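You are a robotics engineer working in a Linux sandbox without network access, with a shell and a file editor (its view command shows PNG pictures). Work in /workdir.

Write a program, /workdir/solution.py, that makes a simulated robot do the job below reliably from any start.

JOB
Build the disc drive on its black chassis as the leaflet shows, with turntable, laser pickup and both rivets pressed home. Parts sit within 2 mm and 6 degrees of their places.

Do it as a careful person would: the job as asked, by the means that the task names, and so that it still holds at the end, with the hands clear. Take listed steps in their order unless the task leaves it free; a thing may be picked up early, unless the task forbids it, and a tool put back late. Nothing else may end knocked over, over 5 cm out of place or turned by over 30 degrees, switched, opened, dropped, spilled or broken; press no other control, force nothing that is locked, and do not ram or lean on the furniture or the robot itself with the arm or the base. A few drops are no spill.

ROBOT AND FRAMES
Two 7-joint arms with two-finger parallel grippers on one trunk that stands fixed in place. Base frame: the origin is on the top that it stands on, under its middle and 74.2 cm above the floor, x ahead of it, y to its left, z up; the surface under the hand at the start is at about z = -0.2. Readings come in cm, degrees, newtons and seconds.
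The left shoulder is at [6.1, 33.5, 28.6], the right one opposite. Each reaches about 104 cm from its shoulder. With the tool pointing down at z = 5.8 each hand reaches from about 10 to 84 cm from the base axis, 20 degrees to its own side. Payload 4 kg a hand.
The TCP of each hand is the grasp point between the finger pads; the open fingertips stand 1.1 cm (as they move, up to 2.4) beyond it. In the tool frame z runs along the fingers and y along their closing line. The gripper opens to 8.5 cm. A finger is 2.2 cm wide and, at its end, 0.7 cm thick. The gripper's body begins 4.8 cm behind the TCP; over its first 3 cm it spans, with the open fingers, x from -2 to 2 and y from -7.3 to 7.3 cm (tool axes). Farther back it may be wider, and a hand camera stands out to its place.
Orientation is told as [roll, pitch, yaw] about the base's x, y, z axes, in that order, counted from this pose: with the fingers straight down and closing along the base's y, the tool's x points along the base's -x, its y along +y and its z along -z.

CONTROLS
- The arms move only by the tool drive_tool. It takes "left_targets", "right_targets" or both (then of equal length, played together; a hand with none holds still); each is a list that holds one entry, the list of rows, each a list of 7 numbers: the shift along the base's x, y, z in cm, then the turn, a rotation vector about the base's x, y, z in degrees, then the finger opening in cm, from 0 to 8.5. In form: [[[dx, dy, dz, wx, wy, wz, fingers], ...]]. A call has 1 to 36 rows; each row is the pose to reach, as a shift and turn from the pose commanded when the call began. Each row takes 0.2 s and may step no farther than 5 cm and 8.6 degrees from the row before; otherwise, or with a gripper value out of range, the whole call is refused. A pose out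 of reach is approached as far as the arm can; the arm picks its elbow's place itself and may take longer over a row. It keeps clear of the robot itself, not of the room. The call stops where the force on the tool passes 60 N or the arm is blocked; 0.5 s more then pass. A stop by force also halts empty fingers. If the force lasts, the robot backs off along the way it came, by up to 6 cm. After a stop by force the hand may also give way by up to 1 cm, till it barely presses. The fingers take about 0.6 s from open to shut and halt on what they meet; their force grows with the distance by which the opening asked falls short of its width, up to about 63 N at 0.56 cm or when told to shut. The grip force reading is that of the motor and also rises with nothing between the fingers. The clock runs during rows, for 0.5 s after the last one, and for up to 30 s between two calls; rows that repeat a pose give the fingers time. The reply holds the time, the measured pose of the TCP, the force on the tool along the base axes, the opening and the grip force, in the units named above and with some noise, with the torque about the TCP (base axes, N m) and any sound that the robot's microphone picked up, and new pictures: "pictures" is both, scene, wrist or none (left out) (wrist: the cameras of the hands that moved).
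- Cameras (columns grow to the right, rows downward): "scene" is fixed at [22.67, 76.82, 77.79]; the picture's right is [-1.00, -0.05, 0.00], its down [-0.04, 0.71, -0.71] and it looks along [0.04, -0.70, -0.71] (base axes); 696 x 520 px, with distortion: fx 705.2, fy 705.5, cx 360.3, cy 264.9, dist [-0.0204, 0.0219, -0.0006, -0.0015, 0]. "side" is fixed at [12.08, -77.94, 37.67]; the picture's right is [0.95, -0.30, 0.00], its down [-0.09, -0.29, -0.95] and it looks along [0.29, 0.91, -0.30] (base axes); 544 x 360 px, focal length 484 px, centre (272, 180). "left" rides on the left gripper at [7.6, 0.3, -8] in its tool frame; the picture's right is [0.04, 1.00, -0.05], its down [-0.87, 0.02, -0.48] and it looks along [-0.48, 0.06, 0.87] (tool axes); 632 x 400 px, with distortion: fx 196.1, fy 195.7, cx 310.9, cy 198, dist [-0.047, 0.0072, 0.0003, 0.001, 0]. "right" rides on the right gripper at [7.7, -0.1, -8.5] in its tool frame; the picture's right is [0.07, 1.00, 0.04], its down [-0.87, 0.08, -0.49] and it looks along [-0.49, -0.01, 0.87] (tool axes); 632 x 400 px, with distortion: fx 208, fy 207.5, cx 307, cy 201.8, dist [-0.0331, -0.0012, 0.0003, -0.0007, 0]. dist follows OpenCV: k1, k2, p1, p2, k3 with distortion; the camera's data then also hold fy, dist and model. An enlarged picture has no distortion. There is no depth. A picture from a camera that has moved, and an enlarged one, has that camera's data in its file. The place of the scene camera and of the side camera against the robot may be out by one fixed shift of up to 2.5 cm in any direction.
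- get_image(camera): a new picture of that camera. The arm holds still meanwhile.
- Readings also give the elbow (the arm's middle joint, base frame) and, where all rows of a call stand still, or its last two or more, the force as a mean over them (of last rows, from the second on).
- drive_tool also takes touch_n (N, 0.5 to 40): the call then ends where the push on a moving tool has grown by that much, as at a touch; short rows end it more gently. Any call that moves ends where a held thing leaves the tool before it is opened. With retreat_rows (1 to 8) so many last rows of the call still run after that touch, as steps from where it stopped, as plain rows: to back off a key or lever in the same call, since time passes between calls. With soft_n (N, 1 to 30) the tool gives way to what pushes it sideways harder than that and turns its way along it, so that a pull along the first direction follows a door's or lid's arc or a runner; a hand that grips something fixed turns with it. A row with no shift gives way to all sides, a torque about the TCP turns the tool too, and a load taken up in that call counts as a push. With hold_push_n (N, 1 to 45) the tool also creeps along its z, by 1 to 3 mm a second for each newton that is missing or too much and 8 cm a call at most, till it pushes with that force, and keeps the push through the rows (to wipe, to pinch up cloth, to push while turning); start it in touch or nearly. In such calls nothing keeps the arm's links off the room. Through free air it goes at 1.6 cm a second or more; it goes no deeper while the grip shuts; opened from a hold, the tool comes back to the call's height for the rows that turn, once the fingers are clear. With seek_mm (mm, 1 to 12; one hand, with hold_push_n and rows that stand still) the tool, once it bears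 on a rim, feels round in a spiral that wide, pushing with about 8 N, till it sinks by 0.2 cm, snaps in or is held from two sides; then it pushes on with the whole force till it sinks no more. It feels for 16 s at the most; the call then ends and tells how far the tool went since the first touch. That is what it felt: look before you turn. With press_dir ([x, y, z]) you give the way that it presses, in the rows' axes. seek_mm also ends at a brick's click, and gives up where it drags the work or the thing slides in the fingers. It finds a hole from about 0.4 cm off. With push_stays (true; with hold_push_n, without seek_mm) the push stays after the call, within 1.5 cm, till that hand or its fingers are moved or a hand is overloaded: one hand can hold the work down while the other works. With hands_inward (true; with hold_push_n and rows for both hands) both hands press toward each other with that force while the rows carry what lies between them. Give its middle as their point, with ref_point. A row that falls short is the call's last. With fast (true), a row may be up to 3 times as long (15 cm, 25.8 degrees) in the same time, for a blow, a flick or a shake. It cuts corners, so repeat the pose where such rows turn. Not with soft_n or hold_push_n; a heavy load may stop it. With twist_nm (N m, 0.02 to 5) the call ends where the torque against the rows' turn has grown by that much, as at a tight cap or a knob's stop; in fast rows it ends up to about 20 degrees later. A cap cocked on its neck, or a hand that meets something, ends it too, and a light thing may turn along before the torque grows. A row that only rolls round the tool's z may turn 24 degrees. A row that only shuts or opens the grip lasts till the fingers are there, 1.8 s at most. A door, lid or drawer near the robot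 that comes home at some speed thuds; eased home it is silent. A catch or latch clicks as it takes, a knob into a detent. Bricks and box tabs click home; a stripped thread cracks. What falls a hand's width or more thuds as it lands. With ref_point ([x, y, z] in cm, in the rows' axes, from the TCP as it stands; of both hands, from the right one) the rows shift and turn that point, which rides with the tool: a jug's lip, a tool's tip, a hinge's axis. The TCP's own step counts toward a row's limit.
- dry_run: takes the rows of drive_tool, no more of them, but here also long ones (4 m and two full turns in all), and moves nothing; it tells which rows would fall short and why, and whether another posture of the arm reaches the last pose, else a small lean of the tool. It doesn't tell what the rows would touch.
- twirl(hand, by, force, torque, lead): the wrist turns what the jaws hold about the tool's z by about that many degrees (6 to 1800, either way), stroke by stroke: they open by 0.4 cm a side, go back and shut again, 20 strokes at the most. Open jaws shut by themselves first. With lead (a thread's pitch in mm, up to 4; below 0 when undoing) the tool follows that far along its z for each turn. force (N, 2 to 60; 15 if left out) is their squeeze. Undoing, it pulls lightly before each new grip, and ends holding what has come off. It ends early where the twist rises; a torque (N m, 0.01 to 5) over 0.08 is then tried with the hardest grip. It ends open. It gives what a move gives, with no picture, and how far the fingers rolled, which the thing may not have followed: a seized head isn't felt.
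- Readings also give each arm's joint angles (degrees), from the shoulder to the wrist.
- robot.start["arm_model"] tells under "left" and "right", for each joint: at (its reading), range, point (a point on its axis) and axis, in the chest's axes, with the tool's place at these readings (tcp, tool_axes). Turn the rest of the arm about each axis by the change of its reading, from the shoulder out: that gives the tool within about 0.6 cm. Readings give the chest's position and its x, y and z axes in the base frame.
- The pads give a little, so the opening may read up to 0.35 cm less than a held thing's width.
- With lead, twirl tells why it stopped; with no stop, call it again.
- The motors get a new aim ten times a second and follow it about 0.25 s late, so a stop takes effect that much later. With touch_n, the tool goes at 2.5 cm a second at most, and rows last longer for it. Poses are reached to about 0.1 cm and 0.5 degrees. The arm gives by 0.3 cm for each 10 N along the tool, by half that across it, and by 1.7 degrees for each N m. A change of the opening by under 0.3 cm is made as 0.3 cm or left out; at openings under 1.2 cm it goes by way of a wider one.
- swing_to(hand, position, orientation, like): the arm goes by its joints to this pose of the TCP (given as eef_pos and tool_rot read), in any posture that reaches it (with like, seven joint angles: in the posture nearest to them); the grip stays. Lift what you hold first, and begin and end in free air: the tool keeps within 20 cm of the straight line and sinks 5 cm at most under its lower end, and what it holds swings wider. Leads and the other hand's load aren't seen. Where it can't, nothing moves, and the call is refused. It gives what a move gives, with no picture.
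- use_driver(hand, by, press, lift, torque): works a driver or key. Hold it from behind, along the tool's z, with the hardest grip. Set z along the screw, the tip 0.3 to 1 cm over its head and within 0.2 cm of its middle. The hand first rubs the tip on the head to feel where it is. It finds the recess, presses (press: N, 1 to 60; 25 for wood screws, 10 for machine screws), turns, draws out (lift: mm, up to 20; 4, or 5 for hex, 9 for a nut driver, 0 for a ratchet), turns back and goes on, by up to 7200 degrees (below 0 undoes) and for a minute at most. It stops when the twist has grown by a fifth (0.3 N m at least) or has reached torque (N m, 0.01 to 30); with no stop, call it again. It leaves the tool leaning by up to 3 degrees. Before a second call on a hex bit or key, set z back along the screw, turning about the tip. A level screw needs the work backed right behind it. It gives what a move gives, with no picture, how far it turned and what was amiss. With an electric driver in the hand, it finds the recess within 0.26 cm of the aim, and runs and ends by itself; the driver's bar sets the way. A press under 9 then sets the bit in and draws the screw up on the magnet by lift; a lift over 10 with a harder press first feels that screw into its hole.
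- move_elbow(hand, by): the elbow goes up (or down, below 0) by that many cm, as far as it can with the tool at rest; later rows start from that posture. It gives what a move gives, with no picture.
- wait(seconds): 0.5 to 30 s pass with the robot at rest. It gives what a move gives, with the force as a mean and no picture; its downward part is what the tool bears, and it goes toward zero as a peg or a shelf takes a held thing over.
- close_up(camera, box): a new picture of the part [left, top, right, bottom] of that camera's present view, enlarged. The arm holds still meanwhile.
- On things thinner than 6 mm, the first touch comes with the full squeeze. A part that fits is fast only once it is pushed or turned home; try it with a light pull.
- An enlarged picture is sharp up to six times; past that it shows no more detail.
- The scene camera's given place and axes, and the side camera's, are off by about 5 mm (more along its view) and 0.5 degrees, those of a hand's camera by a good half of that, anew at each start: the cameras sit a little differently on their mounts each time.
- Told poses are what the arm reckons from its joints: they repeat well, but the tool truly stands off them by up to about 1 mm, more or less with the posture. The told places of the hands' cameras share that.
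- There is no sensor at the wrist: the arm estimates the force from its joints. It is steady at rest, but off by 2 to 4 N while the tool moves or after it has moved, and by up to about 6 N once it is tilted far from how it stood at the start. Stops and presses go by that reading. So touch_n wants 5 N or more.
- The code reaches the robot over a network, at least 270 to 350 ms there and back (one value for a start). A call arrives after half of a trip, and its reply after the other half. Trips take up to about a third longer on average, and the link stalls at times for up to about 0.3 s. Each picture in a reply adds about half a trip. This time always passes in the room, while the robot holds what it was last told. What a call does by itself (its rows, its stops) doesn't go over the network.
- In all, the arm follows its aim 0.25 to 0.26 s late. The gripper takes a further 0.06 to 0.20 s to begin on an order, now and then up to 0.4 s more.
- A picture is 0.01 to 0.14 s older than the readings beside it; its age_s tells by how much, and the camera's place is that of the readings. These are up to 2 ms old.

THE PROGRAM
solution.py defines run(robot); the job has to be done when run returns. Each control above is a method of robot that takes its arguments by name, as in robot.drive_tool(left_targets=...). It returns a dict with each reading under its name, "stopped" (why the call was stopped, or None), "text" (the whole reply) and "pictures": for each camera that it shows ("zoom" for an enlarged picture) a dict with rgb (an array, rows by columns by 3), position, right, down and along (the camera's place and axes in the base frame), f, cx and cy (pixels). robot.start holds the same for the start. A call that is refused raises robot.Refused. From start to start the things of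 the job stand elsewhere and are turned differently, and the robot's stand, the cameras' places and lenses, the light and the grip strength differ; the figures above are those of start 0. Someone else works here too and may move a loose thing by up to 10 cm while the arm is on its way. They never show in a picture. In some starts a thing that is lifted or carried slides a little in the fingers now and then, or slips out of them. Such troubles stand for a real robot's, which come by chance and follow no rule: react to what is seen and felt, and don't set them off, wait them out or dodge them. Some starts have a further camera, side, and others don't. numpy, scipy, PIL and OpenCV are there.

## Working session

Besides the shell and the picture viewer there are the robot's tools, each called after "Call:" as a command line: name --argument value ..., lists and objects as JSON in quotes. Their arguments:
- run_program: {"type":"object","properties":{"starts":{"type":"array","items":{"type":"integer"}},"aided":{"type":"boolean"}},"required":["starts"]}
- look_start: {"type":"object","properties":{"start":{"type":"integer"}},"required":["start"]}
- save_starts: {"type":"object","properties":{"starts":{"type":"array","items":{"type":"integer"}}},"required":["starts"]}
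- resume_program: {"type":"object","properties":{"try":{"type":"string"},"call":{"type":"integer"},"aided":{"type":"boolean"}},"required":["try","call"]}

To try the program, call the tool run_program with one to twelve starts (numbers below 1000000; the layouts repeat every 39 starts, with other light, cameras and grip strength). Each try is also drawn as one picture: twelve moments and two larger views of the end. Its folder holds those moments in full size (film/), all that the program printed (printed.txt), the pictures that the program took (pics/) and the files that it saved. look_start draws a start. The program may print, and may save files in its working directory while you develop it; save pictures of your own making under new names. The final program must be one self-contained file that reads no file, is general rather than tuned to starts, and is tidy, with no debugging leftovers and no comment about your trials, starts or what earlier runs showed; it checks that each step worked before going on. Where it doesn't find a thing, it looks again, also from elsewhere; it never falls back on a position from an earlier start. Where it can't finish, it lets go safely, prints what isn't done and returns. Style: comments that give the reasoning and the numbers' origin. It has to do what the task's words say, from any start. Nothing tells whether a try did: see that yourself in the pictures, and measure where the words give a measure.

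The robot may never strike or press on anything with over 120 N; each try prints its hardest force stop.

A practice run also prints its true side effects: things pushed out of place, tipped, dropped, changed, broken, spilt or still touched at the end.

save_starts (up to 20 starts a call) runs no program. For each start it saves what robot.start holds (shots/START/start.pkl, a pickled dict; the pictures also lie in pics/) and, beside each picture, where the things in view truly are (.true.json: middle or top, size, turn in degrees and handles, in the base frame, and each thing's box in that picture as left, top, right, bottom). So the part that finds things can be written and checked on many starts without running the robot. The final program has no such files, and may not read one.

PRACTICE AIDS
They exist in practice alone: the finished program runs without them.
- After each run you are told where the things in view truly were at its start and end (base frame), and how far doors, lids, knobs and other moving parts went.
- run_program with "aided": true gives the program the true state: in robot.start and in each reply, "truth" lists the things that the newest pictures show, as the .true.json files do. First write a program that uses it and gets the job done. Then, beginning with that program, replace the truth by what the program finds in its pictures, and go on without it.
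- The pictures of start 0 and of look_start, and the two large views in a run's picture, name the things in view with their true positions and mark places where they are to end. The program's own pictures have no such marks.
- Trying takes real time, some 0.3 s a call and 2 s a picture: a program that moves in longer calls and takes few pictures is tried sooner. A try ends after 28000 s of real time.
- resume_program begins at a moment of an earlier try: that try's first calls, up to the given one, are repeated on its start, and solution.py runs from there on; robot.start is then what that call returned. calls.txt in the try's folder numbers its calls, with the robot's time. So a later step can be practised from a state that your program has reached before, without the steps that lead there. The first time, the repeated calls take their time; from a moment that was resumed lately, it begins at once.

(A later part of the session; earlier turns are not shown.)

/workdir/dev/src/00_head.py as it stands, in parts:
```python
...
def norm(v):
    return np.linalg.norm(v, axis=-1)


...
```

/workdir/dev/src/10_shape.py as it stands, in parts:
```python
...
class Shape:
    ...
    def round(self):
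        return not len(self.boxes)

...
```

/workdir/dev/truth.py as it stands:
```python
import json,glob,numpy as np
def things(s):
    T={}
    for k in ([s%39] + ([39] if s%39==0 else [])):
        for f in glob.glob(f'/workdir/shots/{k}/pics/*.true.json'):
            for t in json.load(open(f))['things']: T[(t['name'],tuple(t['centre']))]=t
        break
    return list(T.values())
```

```bash
cd /workdir && cat dev/lib.py; for s in 9 4 5 22; do echo "=== $s"; dev/lg 012_start$s | grep -E '^(==|touched|pressed|behold|TROUBLE|down)|snap' | cut -c1-200 | grep -A100 '== turntable 0' ; done 2>&1 | head -150
```

```text
# dev loader: everything from src + helpers
import glob,pickle,sys,os,time,json
for _f in sorted(glob.glob('/workdir/dev/src/*.py')): exec(compile(open(_f).read(),_f,'exec'))
np.set_printoptions(precision=2,suppress=True,linewidth=170)
sys.path.insert(0,'/workdir/dev')
from truth import things
def cam_of(z):
    T=np.eye(4); U,_,V=np.linalg.svd(np.c_[z['right'],z['down'],z['along']]); T[:3,:3]=U@V; T[:3,3]=z['position']; return T
def pic_of(z): return Picture(z['rgb'],cam_of(z),z['f'],(z['cx']-0.5,z['cy']-0.5))
def draw(p,bodies,k=1,label='',crop=None):
    im=cv2.resize(np.ascontiguousarray(p.rgb[...,::-1]),None,fx=k,fy=k,interpolation=cv2.INTER_CUBIC); allp=[]
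    for i,b in enumerate(bodies):
        px=p.outline(b)[1]; px=(px+.5)*k-.5; allp.append(px)
        for u in np.rint(px).astype(int): im[u[1],u[0]]=[(255,0,255),(0,0,255),(255,255,0),(0,255,255)][i%4]
    if crop is not None and len(allp) and len(allp[0]):
        a=np.concatenate(allp); lo=np.maximum(a.min(0)-crop,0).astype(int); hi=(a.max(0)+crop).astype(int); im=im[lo[1]:hi[1],lo[0]:hi[0]].copy()
    cv2.putText(im,label,(2,11),0,0.4,(255,0,255),1); return im
def sheet(ims,cols,name='/workdir/view/m.png'):
    h=max(i.shape[0] for i in ims); w=max(i.shape[1] for i in ims)
    ims=[np.pad(i,((0,h-i.shape[0]),(0,w-i.shape[1]),(0,0))) for i in ims]
    while len(ims)%cols: ims.append(np.zeros_like(ims[0]))
    cv2.imwrite(name,np.vstack([np.hstack(ims[i:i+cols]) for i in range(0,len(ims),cols)]))
def tri(ps,us):
    A=np.zeros((3,3));b=np.zeros(3)
    for p,u in zip(ps,us):
        d=unit(p.rays(u)); M=np.eye(3)-np.outer(d,d); A+=M; b+=M@p.eye
    return np.linalg.solve(A,b)
if os.path.exists('/workdir/view/m.png'): os.remove('/workdir/view/m.png')
def load(run):
    L=pickle.load(open(glob.glob(f'/workdir/runs/{run}*/log.pkl')[0],'rb')); P=[]
    for z in L:
        p=Picture(cv2.imdecode(z['png'],1),z['pose']@z['mount'],z['f'],z['centre'],[Body(hand_shape(z['width']),z['pose'])]); p.z=z; p.tag=z['tag']; P.append(p)
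    return P
RUNS=sorted(os.path.basename(os.path.dirname(f)) for f in glob.glob('/workdir/runs/00[89]*/log.pkl'))
def start_of(run): return int(run.split('start')[1])
def true_chassis(s):
    t=[t for t in things(s) if t['name']=='drive chassis'][0]
    return Body(CHASSIS,shift([*t['centre'][:2],t['foot_top_z'][0]])@turn(t['yaw']*Z),t['size'][0]/22.4)
def calibrated(r):
    c=pickle.load(open('/workdir/dev/cal.pkl','rb'))[r]; P=load(r); ch=Body(CHASSIS,c['pose'],c['size'])
    for p in P: p.camera=p.z['pose']@c[p.z['side']]
    W={}
    for p in P:
        if p.tag=='cal':
            u=p.project(ch.world([(x,y,1.1) for x in range(1,7) for y in range(-2,3)])).astype(int); c=np.median(p.rgb[u[:,1],u[:,0]],0); W.setdefault(p.z['side'],[]).append(c/c.mean())
    for p in P: w=np.mean(W[p.z['side']],0); p.rgb=np.clip(p.rgb*w.max()/w,0,255).astype(np.uint8)
    return P,ch
=== 9
== turntable 0
down [0.02 0.01 0.1 -0.06 0.08 -0.01] entry 0.76 lift 0.0
behold 0.81 0.86 157.01 [-0.02 0.06 0 -0.68 -2.28 0]
touched [0.06 0.04 0.12 -0.04 0.06 -0.06]
  #256 475/678s r drive 4 {'hold_push_n': 42} [36 -1.23 7.81] [-0.2 0 154.6] F [-7.4 -8.5 41.3] w 0 53.9 q [38 35 -11 106 10 39 -81]  {'heard': 'snap'}
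pressed [0.06 0.03 -0.08 0.09 -0.12 0.04]
behold 0.84 0.89 149.56 [-0.03 0.08 -0.08 -0.71 -0.29 0]
== laser pickup 0
down [0.01 0.01 0.14 0.17 0.14 -0.05] entry 0.6 lift 0.09
behold 0.76 0.74 168.66 [-0.02 -0.01 0.05 -1.43 -0.51 1.54]
touched [0 -0.05 0.03 -0.11 -0.02 0.06]
pressed [0.03 -0.2 -0.11 -0.3 -0.13 -0.14]
behold 0.74 0.72 155.47 [-0.05 -0.03 -0.06 -0.49 -1.42 0.76]
== clamp bridge 0
down [0.02 -0.03 0.05 -0.11 -0.13 0.06] entry 0.6 lift 0.0
behold 0.74 0.82 279.54 [0.04 -0.02 0.05 -0.11 -0.32 0.08]
== disc clamper 0
down [-0.06 0 0.01 -0.02 -0.33 0.04] entry 0.62 lift 0.0
behold 0.65 0.8 102.16 [-0.01 0 -0.07 -1.82 -0.32 0]
== rear rivet 0
== rear rivet 1
down [0.11 0 0.71 0.09 0.05 0.08] entry 1.31 lift 0.59
behold 0.5 0.54 8.34 [-0.02 0.03 0.68 0.19 1.44 0]
touched [0.05 -0.03 0.57 -0.05 0.13 -0.12]
  #372 689/954s l drive 4 {'hold_push_n': 42} [41.14 -0.86 9.74] [0.3 -0.1 -175.3] F [-7.9 9.2 35.9] w 0 53.6 q [60 39 26 95 -22 50 -29]  {'heard': 'snap'}
pressed [0.06 -0.01 0.06 -0.35 0.1 -0.12]
behold 0.67 0.75 42.06 [0 0.01 -0.06 0.79 -0.04 0]
== front rivet 0
== front rivet 1
== front rivet 2
down [-0.04 -0.01 0.85 0.03 0.15 0.12] entry 1.31 lift 0.39
behold 0.71 0.96 25.31 [-0.01 0.02 0.65 0.11 2.47 0]
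touched [0.02 -0.04 0.64 -0.15 -0.32 0]
pressed [0.24 -0.28 0.41 -0.42 -0.63 0.1]
behold 0.61 0.69 31.49 [-0.05 0.06 0.45 2.32 0.45 0]
=== 4
== turntable 0
down [-0.08 0.01 0.01 -0.14 0.22 0.09] entry 0.71 lift 0.0
behold 0.82 0.86 148.24 [0.03 0.01 -0.07 -0.12 -1.43 0]
touched [0 0.03 0.15 0.26 0.05 -0.03]
  #292 491/806s r drive 4 {'hold_push_n': 42} [32.43 -0.23 7.1] [-0.5 0.1 166.6] F [-9.6 -13.2 40.3] w 0 58.3 q [43 34 -10 110 9 35 -73]  {'heard': 'snap'}
pressed [0.01 0.05 0 0.29 -0.26 -0.03]
behold 0.84 0.88 145.34 [0.03 0 -0.24 -0.01 -0.08 0]
== laser pickup 0
down [0 0.01 0 -0.06 0.05 0.06] entry 0.57 lift 0.0
behold 0.68 0.6 118.08 [0.01 0.02 -0.09 -0.3 -0.85 0.23]
touched [0 0.05 0.14 -0.16 0.07 0.32]
  #320 534/867s r drive 4 {'hold_push_n': 42} [32.68 -5.14 6.98] [0 -0.1 1.8] F [-7.7 -10.6 40.4] w 0 58.3 q [34 32 -15 116 15 33 120]  {'heard': 'snap'}
pressed [0.03 0.06 -0.06 -0.16 -0.03 0.22]
behold 0.68 0.57 113.41 [0.01 0.02 -0.17 -1.74 -0.82 0.13]
== clamp bridge 0
down [-0.01 0.03 0.09 -0.13 -0.29 0.15] entry 0.57 lift 0.0
behold 0.66 0.73 210.86 [-0.02 0.04 0.03 -0.01 -0.3 0.22]
== disc clamper 0
down [0.02 -0.02 -0.01 0.07 -0.02 0.09] entry 0.59 lift 0.0
behold 0.59 0.86 82.81 [0.05 -0.03 -0.2 -1.41 0.81 0]
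== rear rivet 0
down [0.04 0.03 1.31 0.15 -0.15 0.11] entry 1.23 lift 0.18
down [0.02 0 1.31 0.11 -0.05 -0.23] entry 1.23 lift 0.18
down [0.04 0.06 1.33 0.03 -0.13 0.13] entry 1.23 lift 0.18
behold 0.55 0.62 17.22 [0.02 0 0.5 1.47 1.41 0]
touched [0.01 0.03 0.56 0.17 -0.37 0.12]
  #404 683/1104s r drive 4 {'hold_push_n': 42} [37.3 0.03 8.84] [-0.1 -0.1 106.8] F [-8.1 -10.4 38.2] w 0 58 q [61 36 22 103 -18 44 -102]  {'heard': 'snap'}
pressed [0.03 0.05 0.04 -0.01 -0.11 0.13]
behold 0.66 0.92 37.13 [0.05 0 -0.19 -0.43 2.02 0]
== front rivet 0
down [-0.05 0.03 0.54 -0.13 -0.28 -0.13] entry 1.23 lift 0.37
behold 0.68 0.96 19.02 [-0.01 0.02 0.49 -1.94 2.11 0]
touched [0.07 -0.08 0.65 0.08 0.43 0.12]
  #429 740/1205s l drive 4 {'hold_push_n': 42} [27.89 -0.43 8.92] [-0.1 -0.2 -148.2] F [-5.5 5.3 37.9] w 0 57.3 q [44 31 -16 112 13 38 -101]  {'heard': 'snap'}
pressed [0.06 -0.11 0.08 -0.12 0.19 0.02]
behold 0.63 0.73 30.43 [-0.05 -0.03 0.11 0 -0.47 0]
=== 5
== turntable 0
down [0.05 0.02 0.56 -0.01 -0.04 0.01] entry 0.72 lift 0.0
down [-0.03 -0.01 0 0.07 0.07 -0.05] entry 0.72 lift 0.0
behold 0.82 0.85 148.81 [-0.01 -0.03 -0.05 0.08 -1.55 0]
touched [0 -0.02 0.11 -0.06 0.13 -0.01]
  #296 506/708s r drive 4 {'hold_push_n': 42} [30.53 -3.05 7.23] [-0.2 -0.2 -169.3] F [-7.4 -7.6 40.1] w 0 56.7 q [66 32 21 116 -20 34 -19]  {'heard': 'snap'}
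pressed [-0.01 -0.01 -0.09 0.14 0.17 -0.01]
behold 0.84 0.89 152.01 [-0.02 -0.01 -0.2 0.51 -1.87 0]
== laser pickup 0
down [0.03 0.01 -0.02 0.04 -0.03 0.15] entry 0.57 lift 0.0
behold 0.74 0.68 154.47 [-0.04 0.01 -0.02 -0.71 -0.95 0.13]
touched [0.01 -0.08 0.07 0.12 -0.12 0.09]
pressed [0.03 -0.16 -0.08 -0.19 -0.2 0.09]
behold 0.74 0.71 140.7 [-0.03 0 -0.04 -0.22 -1.26 0.22]
== clamp bridge 0
down [0.02 -0.04 0.01 -0.14 0.06 -0.14] entry 0.57 lift 0.0
behold 0.74 0.74 266.96 [-0.03 -0.02 0.02 0 0.28 -0.14]
== disc clamper 0
down [-0.05 -0.03 0.04 -0.16 -0.15 0.01] entry 0.59 lift 0.0
behold 0.64 0.85 92.42 [-0.06 0.01 -0.21 -1.06 -0.97 0]
== rear rivet 0
TROUBLE the rear rivet isn't where it was
== rear rivet 1
down [-0.02 0 0.75 0.35 -0.04 0.21] entry 1.24 lift 0.56
behold 0.74 0.97 21.88 [0 0 0.51 -0.47 0.49 0]
  #418 710/980s l drive 14 {'touch_n': 7} [35.53 -3.41 9.08] [-0.1 0.1 -124.4] F [0 -0.7 2.2] w 0 51.4 q [45 36 -8 99 7 44 -113] stopped in row 14 (left hand): the force on the tool changed by as much
touched [0.05 -0.04 0.23 0.07 -0.08 -0.24]
pressed [0.08 -0.03 0.18 -0.04 -0.25 -0.24]
behold 0.68 0.87 41.11 [-0.05 -0.01 0.28 -0.38 -0.42 0]
== front rivet 0
== front rivet 1
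== front rivet 2
down [-0.02 0.07 0.74 -0.01 0.06 0.18] entry 1.24 lift 0.56
behold 0.76 0.95 24.55 [0 0.02 0.63 -0.82 -1.13 -0.01]
touched [0.03 -0.04 0.68 -0.18 -0.28 0.04]
  #477 829/1154s l drive 4 {'hold_push_n': 42} [25.67 -2.83 9.01] [0 0.1 -154] F [-4.4 9.2 37.3] w 0 57.2 q [44 33 -23 110 19 40 -106]  {'heard': 'snap'}
pressed [0.04 -0.08 0.06 0 -0.2 0.14]
behold 0.66 0.76 40.49 [-0.07 0.04 0.09 -0.94 -1.21 0]
=== 22
== turntable 0
down [0.04 0.01 0.05 -0.18 -0.32 0.01] entry 0.77 lift 0.0
behold 0.71 0.76 116.07 [0.05 0.05 -0.01 0.08 -0.37 0]
touched [-0.02 0.03 0.1 -0.03 -0.01 0.18]
  #289 481/725s r drive 4 {'hold_push_n': 42} [35.81 -7 7.59] [0 0 117.1] F [-7.4 -6.2 40] w 0 32.9 q [43 31 3 114 -3 34 -100]  {'heard': 'snap'}
pressed [-0.01 0.08 -0.06 0.1 -0.05 0.28]
behold 0.84 0.91 160.21 [0.05 0.07 -0.09 0.15 0.13 0]
== laser pickup 0
down [0 -0.02 -0.01 -0.06 0.23 -0.07] entry 0.62 lift 0.0
behold 0.74 0.72 159.93 [-0.01 0 0.03 -0.43 0.12 0.02]
touched [0.01 0.06 0.04 0.31 -0.13 0.08]
  #314 517/773s r drive 4 {'hold_push_n': 42} [35.47 -12.38 7.48] [-0.2 0.1 176.9] F [-4.7 -5.3 42.6] w 0 33.1 q [27 29 -10 121 9 30 -47]  {'heard': 'snap'}
pressed [0 0.05 -0.11 0.2 -0.22 0.08]
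behold 0.76 0.78 164.21 [0.01 0 -0.2 -1.08 -0.89 0.01]
== clamp bridge 0
down [-0.02 0.03 0.04 -0.11 0.06 -0.05] entry 0.62 lift 0.0
behold 0.72 0.79 258.65 [-0.01 0.04 0.02 -0.23 -0.39 -0.12]
== disc clamper 0
down [0.02 -0.01 0 -0.11 -0.23 -0.04] entry 0.64 lift 0.0
behold 0.58 0.85 84.93 [0.03 -0.02 -0.21 -1.06 0.19 0]
== rear rivet 0
TROUBLE the rear rivet isn't where it was
== rear rivet 1
down [-0.01 0.01 0.75 -0.49 -0.16 -0.3] entry 1.34 lift 0.4
behold 0.68 0.96 21.61 [0.02 -0.03 0.72 -0.45 0.37 0]
touched [-0.03 0 0.77 -0.09 0.03 0.23]
  #406 675/992s r drive 4 {'hold_push_n': 42} [41.21 -7.37 9.58] [-0.3 0.1 102.2] F [-6.7 -6.5 33.8] w 0 32.9 q [31 32 -7 105 6 41 -119]  {'heard': 'snap'}
pressed [0.08 0.04 0.13 -0.02 -0.26 0.23]
behold 0.67 0.86 48.75 [0.02 0.03 0.07 -1.81 1.59 0]
== front rivet 0
down [-0.02 0.01 0.84 0.16 -0.24 0.03] entry 1.34 lift 0.6
behold 0.47 0.47 -7.08 [0.03 -0.01 0.9 -4.26 -1.02 0]
touched [0.12 0 0.85 -0.16 0 -0.19]
  #431 720/1073s r drive 4 {'hold_push_n': 42} [30.61 -6.75 9.59] [0.1 -0.1 101.8] F [-0.6 -5.5 32.5] w 0 33.2 q [68 27 29 120 -22 37 -101]  {'heard': 'snap'}
pressed [0.17 0 0.1 0.14 0.06 -0.09]
behold 0.7 0.91 53.7 [0 0 -0.03 -0.84 1.14 0]
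```

```bash
cd /workdir && for s in 9 5; do echo "=== $s"; dev/lg 012_start$s | sed -n '/== laser pickup 0/,/== clamp bridge/p' | tail -14 | sed 's/stopped in row.*as much/STOP/' | cut -c1-260; done; dev/lg 012_start9 | tail -14 | cut -c1-260; grep -n -i 'pickup\|rivet\|turnt' runs/012_start9/printed.txt | head -20; ls runs/012_start9; head -30 runs/012_start9/calls.txt | cut -c1-200
```

```text
=== 9
  #279 526/725s l drive 6 {'touch_n': 7} [36 -5.71 7.09] [-0.8 -15.2 -174.5] F [2.2 0.5 0.2] w 2.44 25 q [48 46 5 85 -17 60 -39]  
down [0.01 0.01 0.14 0.17 0.14 -0.05] entry 0.6 lift 0.09
  #280 527/728s l drive 1  [35.97 -5.79 7.09] [-0.8 -15.2 -174.5] F [1.7 0.5 0] w 3.44 0 q [48 46 5 85 -17 60 -39]  
  #281 529/729s l drive 3  [35.94 -5.82 10.64] [-0.7 -15.1 -174.5] F [1.1 1.6 0.3] w 3.44 0 q [48 43 5 83 -16 64 -40]  
behold 0.76 0.74 168.66 [-0.02 -0.01 0.05 -1.43 -0.51 1.54]
  #283 531/731s l drive 1  [35.94 -5.81 10.6] [-0.8 -15.2 -174.5] F [1.1 1.5 0.2] w 0 50.9 q [48 43 5 83 -16 65 -40]  
  #284 532/732s l drive 2  [36.36 -6.47 9.01] [-0.1 -0.2 -175.2] F [-0.2 -1.3 1.1] w 0 50.4 q [59 39 10 93 -9 48 -49]  
  #285 535/735s l drive 10 {'touch_n': 7} [36.37 -6.56 7.87] [0 -0.1 -175.2] F [-0.6 -0.3 5.9] w 0 54.3 q [59 40 10 93 -9 46 -49]  
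touched [0 -0.05 0.03 -0.11 -0.02 0.06]
  #286 537/741s l drive 4 {'hold_push_n': 42} [36.4 -6.71 7.73] [0.2 0 -175.4] F [-6.8 8.1 41.5] w 0 53.9 q [58 40 10 93 -9 46 -48]  
pressed [0.03 -0.2 -0.11 -0.3 -0.13 -0.14]
  #287 538/746s l drive 4  [36.34 -6.69 10.18] [0.2 0 -175.4] F [0 -0.6 1.7] w 0 51 q [59 38 10 92 -9 49 -49]  
behold 0.74 0.72 155.47 [-0.05 -0.03 -0.06 -0.49 -1.42 0.76]
== clamp bridge 0
=== 5
  #317 546/752s l drive 6 {'touch_n': 7} [30.07 -7.23 6.24] [-0.2 0 175.9] F [0.1 0 0.5] w 2.28 37.6 q [68 39 13 100 -13 41 -43]  
down [0.03 0.01 -0.02 0.04 -0.03 0.15] entry 0.57 lift 0.0
  #318 548/754s l drive 1  [30.09 -7.24 6.25] [-0.2 0 175.9] F [0.1 0 0.7] w 3.27 0.1 q [68 39 13 100 -13 41 -43]  
  #319 549/756s l drive 3  [30.09 -7.23 9.74] [-0.2 0.1 175.9] F [0.8 -0.2 0.3] w 3.27 0 q [68 36 14 99 -11 46 -44]  
behold 0.74 0.68 154.47 [-0.04 0.01 -0.02 -0.71 -0.95 0.13]
  #321 551/758s l drive 1  [30.07 -7.19 9.78] [-0.2 0 175.9] F [0.9 -0.2 0.3] w 0 53.3 q [68 35 14 99 -11 46 -44]  
  #322 552/759s l drive 1  [30.02 -8.02 8.4] [-0.2 0 175.9] F [-0.8 0.1 1.3] w 0 53.2 q [68 38 14 98 -12 45 -44]  
  #323 555/764s l drive 10 {'touch_n': 7} [30.03 -8.13 7.28] [-0.2 0 175.9] F [-1 0.2 2.2] w 0 57.1 q [68 39 13 98 -12 43 -44] STOP as was asked; the commanded pose now lies on the row's line as far along as the tool go 
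touched [0.01 -0.08 0.07 0.12 -0.12 0.09]
  #324 557/770s l drive 4 {'hold_push_n': 42} [30.05 -8.21 7.13] [0.1 0.1 175.9] F [-5.3 9.4 39.6] w 0 56.4 q [68 39 13 99 -12 43 -44]  
pressed [0.03 -0.16 -0.08 -0.19 -0.2 0.09]
  #325 558/775s l drive 4  [30.02 -8.07 9.52] [-0.1 0.1 175.9] F [-0.5 -0.5 -1.5] w 0 52.9 q [68 36 14 98 -11 46 -45]  
behold 0.74 0.71 140.7 [-0.03 0 -0.04 -0.22 -1.26 0.22]
== clamp bridge 0
  #424 788/1092s l drive 9 {'touch_n': 7} [28.92 -2.73 8.61] [-4.6 74.9 -155.9] F [-3.6 1.7 0.7] w 1.27 23.9 q [101 66 12 92 47 80 -154] stopped in row 8 (left hand): the force on the tool changed by as much as was asked; the commanded pose now lies on the row
down [-0.04 -0.01 0.85 0.03 0.15 0.12] entry 1.31 lift 0.39
  #425 790/1095s l drive 1  [28.94 -2.76 8.66] [-4.5 74.7 -155.7] F [-1.5 1 4.3] w 2.28 0 q [101 66 12 92 47 80 -154]  
  #426 791/1096s l drive 3  [28.94 -2.73 12.34] [-4.5 74.7 -155.7] F [-0.8 -1.5 3.9] w 2.28 0 q [101 61 12 93 47 81 -151]  
behold 0.71 0.96 25.31 [-0.01 0.02 0.65 0.11 2.47 0]
  #428 793/1098s l drive 1  [28.94 -2.73 12.29] [-4.6 74.7 -155.8] F [-0.8 -1.5 3.9] w 0 51.1 q [101 61 12 93 47 81 -151]  
  #429 796/1100s l drive 11  [30.86 -1.72 11.65] [0.3 0.3 -145.3] F [0.2 1.5 2.1] w 0 50.7 q [44 30 -13 106 10 44 -98]  
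  #430 800/1105s l drive 15 {'touch_n': 7} [30.79 -1.79 10.34] [0.3 0.2 -145.3] F [1.3 0.8 1.4] w 0 51.1 q [45 31 -13 106 10 42 -99] stopped in row 14 (left hand): the force on the tool changed by as much as was asked; the commanded pose now lies on the row's 
touched [0.02 -0.04 0.64 -0.15 -0.32 0]
  #431 802/1110s l drive 4 {'hold_push_n': 42} [31.01 -2.03 10.11] [0.7 0.3 -145.2] F [-1.6 8.2 41.5] w 0 53.8 q [45 32 -12 106 10 41 -99]  
pressed [0.24 -0.28 0.41 -0.42 -0.63 0.1]
  #432 803/1115s l drive 4  [30.76 -1.75 12.72] [0.1 0.2 -145.3] F [-0.1 0.8 -0.1] w 0 51.1 q [44 29 -13 105 9 46 -98]  
behold 0.61 0.69 31.49 [-0.05 0.06 0.45 2.32 0.45 0]
  #434 808/1118s l drive 18  [38.52 65.53 35.97] [0.1 -0.2 -135.1] F [0.9 0.4 0.9] w 0 51.1 q [-42 20 3 71 -1 88 1]  
calls.txt
film
film.png
log.pkl
log.txt
pics
printed.txt
solution.py
1 1.5 s drive_tool
2 4.1 s drive_tool
3 6.0 s drive_tool
4 6.3 s close_up
5 7.6 s drive_tool
6 10.2 s drive_tool
7 12.1 s drive_tool
8 12.4 s close_up
9 15.3 s drive_tool
10 18.5 s drive_tool
11 20.0 s drive_tool
12 20.4 s close_up
13 28.9 s drive_tool
14 29.3 s close_up
15 31.3 s drive_tool
16 31.8 s close_up
17 35.6 s drive_tool
18 35.9 s close_up
19 39.0 s drive_tool
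20 39.4 s close_up
21 43.6 s drive_tool
22 47.0 s drive_tool
23 51.5 s drive_tool
24 51.9 s close_up
25 53.9 s drive_tool
26 54.3 s close_up
27 58.1 s drive_tool
28 58.5 s close_up
29 61.5 s drive_tool
30 64.4 s move_elbow
```

```bash
cd /workdir && for r in runs/01[012]_*; do echo "== $r: $(grep -E '^==|heard' $r/log.txt | awk '/^==/{n=$0} /heard/{match($0,/heard.*/); printf "%s[%s %s]; ", substr(n,4), $1, substr($0,RSTART+8)}')"; done; cat runs/012_start9/printed.txt | cut -c1-300 | head -40
```

```text
== runs/010_start0: 
== runs/010_start46: 
== runs/010_start61: 
== runs/011_start0: 
== runs/011_start46: turntable 0[#305 'snap'}]; 
== runs/011_start61: 
== runs/012_start1: 
== runs/012_start11: 
== runs/012_start12: turntable 0[#323 'snap'}]; laser pickup 0[#353 'snap'}]; rear rivet 1[#438 'snap'}]; 
== runs/012_start2: turntable 0[#234 'snap'}]; 
== runs/012_start20: 
== runs/012_start22: turntable 0[#289 'snap'}]; laser pickup 0[#314 'snap'}]; rear rivet 1[#406 'snap'}]; front rivet 0[#431 'snap'}]; 
== runs/012_start3: 
== runs/012_start30: 
== runs/012_start4: turntable 0[#292 'snap'}]; laser pickup 0[#320 'snap'}]; rear rivet 0[#404 'snap'}]; front rivet 0[#429 'snap'}]; 
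== runs/012_start5: turntable 0[#296 'snap'}]; rear rivet 1[#418 'snap'}]; front rivet 2[#477 'snap'}]; 
== runs/012_start6: turntable 0[#260 'snap'}]; laser pickup 0[#288 'snap'}]; 
== runs/012_start9: turntable 0[#256 'snap'}]; rear rivet 1[#372 'snap'}]; 
Trying again: the rear orange damper isn't where it was.
The drive is built.
```

```bash
cd /workdir && cat dev/build.sh && cat > solution.py <<'E'
import numpy as np
def run(robot):
    r=robot.start; s='left'
    def go(d,n=1,**k):
        nonlocal r
        r=robot.drive_tool(**{s+'_targets':[[[*map(float,np.array(d)*min(1,(i+1)/n)),0,0,0,0] for i in range(n+(0 if k else 2))]]},**k)
        print(round(r['clock'],1),np.round(d,2),r[s+'_eef_pos'],r[s+'_tool_rot'],r[s+'_force'],r[s+'_torque'],(r['stopped'] or '')[:70],r.get('heard'))
    go((0,0,0))
    go((0,0,-1.6),12,touch_n=7)
    for t in (10,18,26,34,42,48,50,50):
        m=np.array((0,0,t))-r[s+'_force']
        go(-m*(0.015,0.015,0.03),2)
    go((0,0,3),4)
E
```

```text
#!/bin/sh
cd /workdir && cat dev/src/*.py dev/trace.py > solution.py && python3 -c "import ast;ast.parse(open('solution.py').read())"
```

Call:
resume_program --try "012_start5" --call 322

```text
start 5: the program ran to its end; ended at 572 s after 11 calls; force stops 0; side effects: the hand isn't clear of drive frame; picture: runs/013_start5/film.png
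truly, at the start (base frame, cm): rubber damper middle [21.3, 16.1, 0.9], turned 12.0 degrees; rubber damper middle [29.1, 20.2, 0.9], turned -173.0 degrees; rubber damper middle [25.5, 15.2, 0.9], turned 67.0 degrees; rubber damper middle [32.2, 25.8, 0.0], turned -141.0 degrees; motor frame middle [35.0, -24.7, 1.1], turned -108.0 degrees; large gear middle [44.1, 21.4, 1.1], turned -73.0 degrees; double gear middle [41.0, 16.9, 1.4], turned 175.0 degrees; belt pulley middle [17.3, -5.9, 1.3], turned 85.0 degrees; clamp bridge middle [20.0, -20.5, 0.7], turned 176.0 degrees; disc clamper middle [41.2, 8.9, 1.2], turned -106.0 degrees; laser pickup middle [25.2, -27.6, 0.9], turned 178.0 degrees; disc turntable middle [28.8, -33.8, 0.0], turned 150.0 degrees; push rivet middle [29.9, 12.8, 0.8], turned 174.0 degrees; push rivet middle [12.9, -16.2, 0.4], turned 74.0 degrees; disc drive leaflet middle [55.5, -9.3, 12.2], turned -93.0 degrees; drive chassis middle [30.5, -3.1, 3.1], turned -94.0 degrees
truly, at the end (base frame, cm): rubber damper middle [32.5, -1.6, 2.0], turned -94.0 degrees; rubber damper middle [28.7, -1.3, 2.0], turned -159.0 degrees; rubber damper middle [28.1, -10.0, 2.0], turned 60.0 degrees; rubber damper middle [31.9, -10.3, 2.0], turned -139.0 degrees; motor frame middle [30.2, -5.7, 3.5], turned -94.0 degrees; large gear middle [27.7, 3.0, 2.3], turned -98.0 degrees; double gear middle [30.7, 3.9, 2.5], turned -174.0 degrees; belt pulley middle [33.1, 2.6, 3.2], turned 86.0 degrees; clamp bridge middle [20.1, -20.5, 0.7], turned 176.0 degrees; disc clamper middle [41.2, 8.9, 1.2], turned -106.0 degrees; laser pickup middle [30.1, -7.2, 4.4], turned -94.0 degrees; disc turntable middle [30.4, -3.0, 4.3], turned 151.0 degrees; push rivet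 middle [29.9, 12.9, 0.8], turned 84.0 degrees; push rivet middle [12.9, -16.2, 0.4], turned 74.0 degrees; drive chassis middle [30.5, -3.1, 3.1], turned -94.0 degrees; teal job board middle [29.5, -3.0, 0.6], turned -94.0 degrees
553.4 [0 0 0] [30.0, -8.02, 8.4] [-0.2, 0.0, 175.9] [-0.9, 0.1, 1.2] [-0.04, -0.09, 0.1]  None
556.7 [ 0.   0.  -1.6] [30.06, -8.07, 7.3] [-0.2, 0.0, 175.9] [-1.5, 0.0, 3.2] [0.01, -0.16, 0.08] stopped in row 12 (left hand): the force on the tool changed by as muc None
558.3 [-0.02 -0.   -0.2 ] [30.03, -8.09, 7.28] [-0.1, 0.1, 175.9] [-0.7, 0.9, 6.1] [0.03, -0.18, 0.08]  None
559.9 [-0.01  0.01 -0.36] [30.04, -8.1, 7.25] [0.0, 0.2, 175.9] [-1.8, 1.1, 12.2] [0.09, -0.24, 0.09]  None
561.5 [-0.03  0.02 -0.41] [30.04, -8.17, 7.17] [0.0, 0.2, 175.9] [-2.5, 3.3, 19.9] [0.14, -0.12, 0.09]  None
563.1 [-0.04  0.05 -0.42] [30.05, -8.17, 7.16] [0.2, 0.2, 175.9] [-3.8, 4.0, 27.3] [0.15, -0.09, 0.09]  None
564.8 [-0.06  0.06 -0.44] [30.05, -8.18, 7.15] [0.3, 0.3, 175.9] [-3.7, 4.9, 34.9] [0.15, -0.06, 0.09]  None
566.4 [-0.06  0.07 -0.39] [30.06, -8.19, 7.15] [0.5, 0.4, 175.9] [-3.3, 6.1, 40.6] [0.21, -0.04, 0.03]  None
568.0 [-0.05  0.09 -0.28] [30.06, -8.2, 7.15] [0.5, 0.4, 175.9] [-4.2, 6.4, 47.9] [0.35, -0.02, 0.06]  None
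569.6 [-0.06  0.1  -0.06] [30.06, -8.2, 7.15] [0.6, 0.5, 175.9] [-2.3, 4.7, 47.2] [0.44, 0.09, 0.09]  None
571.6 [0 0 3] [29.67, -7.65, 7.7] [-0.2, 0.0, 175.9] [0.3, -0.6, -1.1] [0.15, 0.05, -0.12]  None
```

```bash
cd /workdir && cat > solution.py <<'E'
import numpy as np
def run(robot):
    r=robot.start; s='left'; w=0
    def go(d,n=1,rot=(0,0,0),**k):
        nonlocal r
        r=robot.drive_tool(**{s+'_targets':[[[*map(float,np.r_[d,rot]*min(1,(i+1)/n)),w] for i in range(n)]]},**k)
        print(round(r['clock'],1),np.round(d,2),r[s+'_eef_pos'],r[s+'_tool_rot'],r[s+'_force'],r[s+'_torque'],r[s+'_width'],(r['stopped'] or '')[:20],r.get('heard'))
    go((0.09,1.3,0))
    go((0,0,-1.6),16,touch_n=5)   # on lens
    go((0,0,1.5),2)
    w=1.4
    go((0,0,0))
    go((-0.03,-0.5,0),12,rot=(0,0,-90))
    go((0,0,-2),14,touch_n=7)
    for f in 10,18,26,34,42:
        go((0,0,0),4,hold_push_n=f)
    go((0,0,3),4)
E
```

```text
(no output)
```

Call:
resume_program --try "012_start5" --call 322

```text
start 5: the program ran to its end; ended at 575 s after 12 calls; force stops 0; side effects: the hand isn't clear of drive frame; picture: runs/014_start5/film.png
truly, at the start (base frame, cm): rubber damper middle [21.3, 16.1, 0.9], turned 12.0 degrees; rubber damper middle [29.1, 20.2, 0.9], turned -173.0 degrees; rubber damper middle [25.5, 15.2, 0.9], turned 67.0 degrees; rubber damper middle [32.2, 25.8, 0.0], turned -141.0 degrees; motor frame middle [35.0, -24.7, 1.1], turned -108.0 degrees; large gear middle [44.1, 21.4, 1.1], turned -73.0 degrees; double gear middle [41.0, 16.9, 1.4], turned 175.0 degrees; belt pulley middle [17.3, -5.9, 1.3], turned 85.0 degrees; clamp bridge middle [20.0, -20.5, 0.7], turned 176.0 degrees; disc clamper middle [41.2, 8.9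, 1.2], turned -106.0 degrees; laser pickup middle [25.2, -27.6, 0.9], turned 178.0 degrees; disc turntable middle [28.8, -33.8, 0.0], turned 150.0 degrees; push rivet middle [29.9, 12.8, 0.8], turned 174.0 degrees; push rivet middle [12.9, -16.2, 0.4], turned 74.0 degrees; disc drive leaflet middle [55.5, -9.3, 12.2], turned -93.0 degrees; drive chassis middle [30.5, -3.1, 3.1], turned -94.0 degrees
truly, at the end (base frame, cm): rubber damper middle [32.5, -1.6, 2.0], turned -94.0 degrees; rubber damper middle [28.7, -1.3, 2.0], turned -159.0 degrees; rubber damper middle [28.1, -10.0, 2.0], turned 60.0 degrees; rubber damper middle [31.9, -10.3, 2.0], turned -139.0 degrees; motor frame middle [30.2, -5.8, 3.5], turned -94.0 degrees; large gear middle [27.7, 3.0, 2.3], turned -98.0 degrees; double gear middle [30.7, 3.9, 2.5], turned -174.0 degrees; belt pulley middle [33.1, 2.6, 3.2], turned 86.0 degrees; clamp bridge middle [20.1, -20.5, 0.7], turned 176.0 degrees; disc clamper middle [41.2, 8.9, 1.2], turned -106.0 degrees; laser pickup middle [30.1, -7.3, 4.2], turned -94.0 degrees; disc turntable middle [30.4, -3.1, 4.3], turned 151.0 degrees; push rivet middle [29.9, 12.9, 0.8], turned 84.0 degrees; push rivet middle [12.9, -16.2, 0.4], turned 74.0 degrees; drive chassis middle [30.5, -3.1, 3.1], turned -94.0 degrees; teal job board middle [29.5, -3.0, 0.6], turned -94.0 degrees
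553.0 [0.09 1.3  0.  ] [30.05, -6.74, 8.39] [-0.1, 0.0, 175.9] [-0.4, -2.3, 1.3] [0.36, -0.16, 0.02] 0.0  None
556.2 [ 0.   0.  -1.6] [30.06, -6.79, 7.41] [-0.2, 0.0, 175.9] [-0.6, -0.1, 2.4] [0.09, -0.04, 0.11] 0.0 stopped in row 12 (l None
557.4 [0.  0.  1.5] [30.1, -6.77, 8.92] [-0.1, 0.1, 175.9] [-0.5, -1.1, -2.0] [0.12, 0.02, -0.06] 0.0  None
558.8 [0 0 0] [30.09, -6.78, 8.9] [-0.2, 0.1, 175.9] [-0.5, -1.0, -2.0] [0.1, 0.02, -0.07] 1.39  None
562.0 [-0.03 -0.5   0.  ] [30.04, -7.28, 8.92] [-0.3, -0.2, 85.6] [0.1, 0.3, -1.2] [-0.03, 0.02, 0.17] 1.39  None
565.5 [ 0  0 -2] [30.09, -7.3, 7.35] [-0.3, -0.2, 85.8] [-1.4, 0.5, 2.5] [0.08, -0.3, 0.2] 1.39 stopped in row 13 (l None
567.1 [0 0 0] [30.1, -7.34, 7.32] [-0.4, 0.1, 85.8] [-1.3, 1.2, 9.5] [0.03, -0.32, 0.2] 1.39  None
568.7 [0 0 0] [30.12, -7.35, 7.28] [-0.5, 0.1, 85.8] [-2.5, 3.3, 17.6] [0.05, -0.28, 0.19] 1.39  None
570.3 [0 0 0] [30.12, -7.39, 7.29] [-0.5, 0.1, 85.7] [-3.7, 5.5, 25.8] [0.13, -0.24, 0.18] 1.39  None
571.9 [0 0 0] [30.13, -7.34, 7.15] [-0.4, 0.3, 85.7] [-5.1, 9.2, 34.0] [-0.03, -0.18, 0.18] 1.45  snap
573.5 [0 0 0] [30.15, -7.35, 7.14] [-0.4, 0.4, 85.7] [-6.3, 11.7, 42.5] [-0.02, -0.09, 0.2] 1.45  None
575.1 [0 0 3] [30.02, -7.31, 8.12] [-0.3, -0.1, 85.7] [0.8, -0.4, -0.3] [0.1, 0.07, -0.14] 1.39  None
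```

```bash
cd /workdir && cat > solution.py <<'E'
import numpy as np
def run(robot):
    r=robot.start; s='left'; w=0
    def go(d,n=1,rot=(0,0,0),**k):
        nonlocal r
        r=robot.drive_tool(**{s+'_targets':[[[*map(float,np.r_[d,rot]*min(1,(i+1)/n)),w] for i in range(n)]]},**k)
        print(round(r['clock'],1),np.round(d,2),r[s+'_eef_pos'],r[s+'_tool_rot'],r[s+'_force'],r[s+'_torque'],r[s+'_width'],(r['stopped'] or '')[:20],r.get('heard'))
    out=np.array(r[s+'_eef_pos'])-(6.1,33.5,0); out[2]=0; out/=np.linalg.norm(out)
    d=-np.array([0,0,1])-0.4*out; d/=np.linalg.norm(d)
    for f in 12,24,32,38,45:
        go((0,0,0),4,hold_push_n=f,press_dir=d.tolist())
    go(-4.5*d,5)
E
```

```text
(no output)
```

Call:
resume_program --try "012_start9" --call 430

```text
start 9: the program ran to its end; ended at 811 s after 6 calls; force stops 0; side effects: the hand isn't clear of drive rivet0; picture: runs/015_start9/film.png
truly, at the start (base frame, cm): rubber damper middle [27.8, 17.5, 1.3], turned -167.0 degrees; rubber damper middle [17.8, 11.6, 0.3], turned 72.0 degrees; rubber damper middle [17.3, 19.5, 0.3], turned -18.0 degrees; rubber damper middle [26.4, 24.5, 1.3], turned -150.0 degrees; motor frame middle [44.5, -19.6, 1.5], turned 74.0 degrees; large gear middle [39.5, 30.0, 1.1], turned 122.0 degrees; double gear middle [31.9, 21.6, 1.8], turned -86.0 degrees; belt pulley middle [46.7, 14.5, 1.7], turned -85.0 degrees; clamp bridge middle [27.2, -20.5, 1.1], turned 175.0 degrees; disc clamper middle [22.8, 13.7, 1.6], turned 6.0 degrees; laser pickup middle [21.4, -33.1, 0.8], turned -10.0 degrees; disc turntable middle [38.2, -26.6, 1.2], turned -180.0 degrees; push rivet middle [25.1, 1.5, 1.2], turned 17.0 degrees; push rivet middle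 [20.2, -24.1, 0.3], turned -112.0 degrees; drive chassis middle [35.9, -1.3, 3.6], turned -85.0 degrees; teal job board middle [34.9, -1.3, 1.0], turned -85.0 degrees
truly, at the end (base frame, cm): rubber damper middle [33.8, 0.4, 2.5], turned 142.0 degrees; rubber damper middle [37.8, 0.7, 2.5], turned 117.0 degrees; rubber damper middle [34.5, -8.9, 2.5], turned -19.0 degrees; rubber damper middle [38.6, -8.5, 2.5], turned -156.0 degrees; motor frame middle [36.1, -4.1, 4.1], turned -85.0 degrees; large gear middle [32.0, 4.7, 2.7], turned 115.0 degrees; double gear middle [35.0, 6.2, 3.0], turned -83.0 degrees; belt pulley middle [37.7, 5.2, 3.7], turned -102.0 degrees; clamp bridge middle [36.0, -1.3, 6.5], turned 95.0 degrees; disc clamper middle [35.9, -1.3, 6.7], turned 11.0 degrees; laser pickup middle [36.2, -5.7, 4.9], turned -85.0 degrees; disc turntable middle [35.9, -1.3, 4.8], turned -112.0 degrees; push rivet middle [30.7, -1.7, 6.2], turned -166.0 degrees; push rivet middle [41.1, -0.8, 6.3], turned -14.0 degrees; drive chassis middle [35.9, -1.3, 3.6], turned -85.0 degrees; teal job board middle [34.9, -1.3, 1.0], turned -85.0 degrees
801.5 [0 0 0] [30.78, -1.73, 10.28] [0.4, 0.2, -145.3] [0.4, 0.9, 12.3] [-0.39, -0.08, -0.01] 0.0  None
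803.2 [0 0 0] [30.71, -1.66, 9.74] [1.0, 0.3, -145.2] [2.3, -0.2, 22.4] [-0.35, -0.14, 0.0] 0.0  snap
804.9 [0 0 0] [30.71, -1.65, 9.73] [1.5, 0.4, -145.2] [2.7, 0.2, 34.1] [-0.3, -0.12, -0.04] 0.0  None
806.6 [0 0 0] [30.7, -1.64, 9.72] [1.8, 0.4, -145.2] [3.2, -0.3, 39.6] [-0.34, -0.16, -0.05] 0.0  None
808.2 [0 0 0] [30.69, -1.62, 9.71] [2.2, 0.4, -145.3] [2.9, -1.2, 47.2] [-0.36, -0.15, -0.02] 0.0  None
810.8 [ 0.96 -1.37  4.18] [31.03, -2.08, 11.36] [0.0, 0.2, -145.3] [0.3, -0.3, 0.3] [-0.01, 0.06, -0.27] 0.0  None
```

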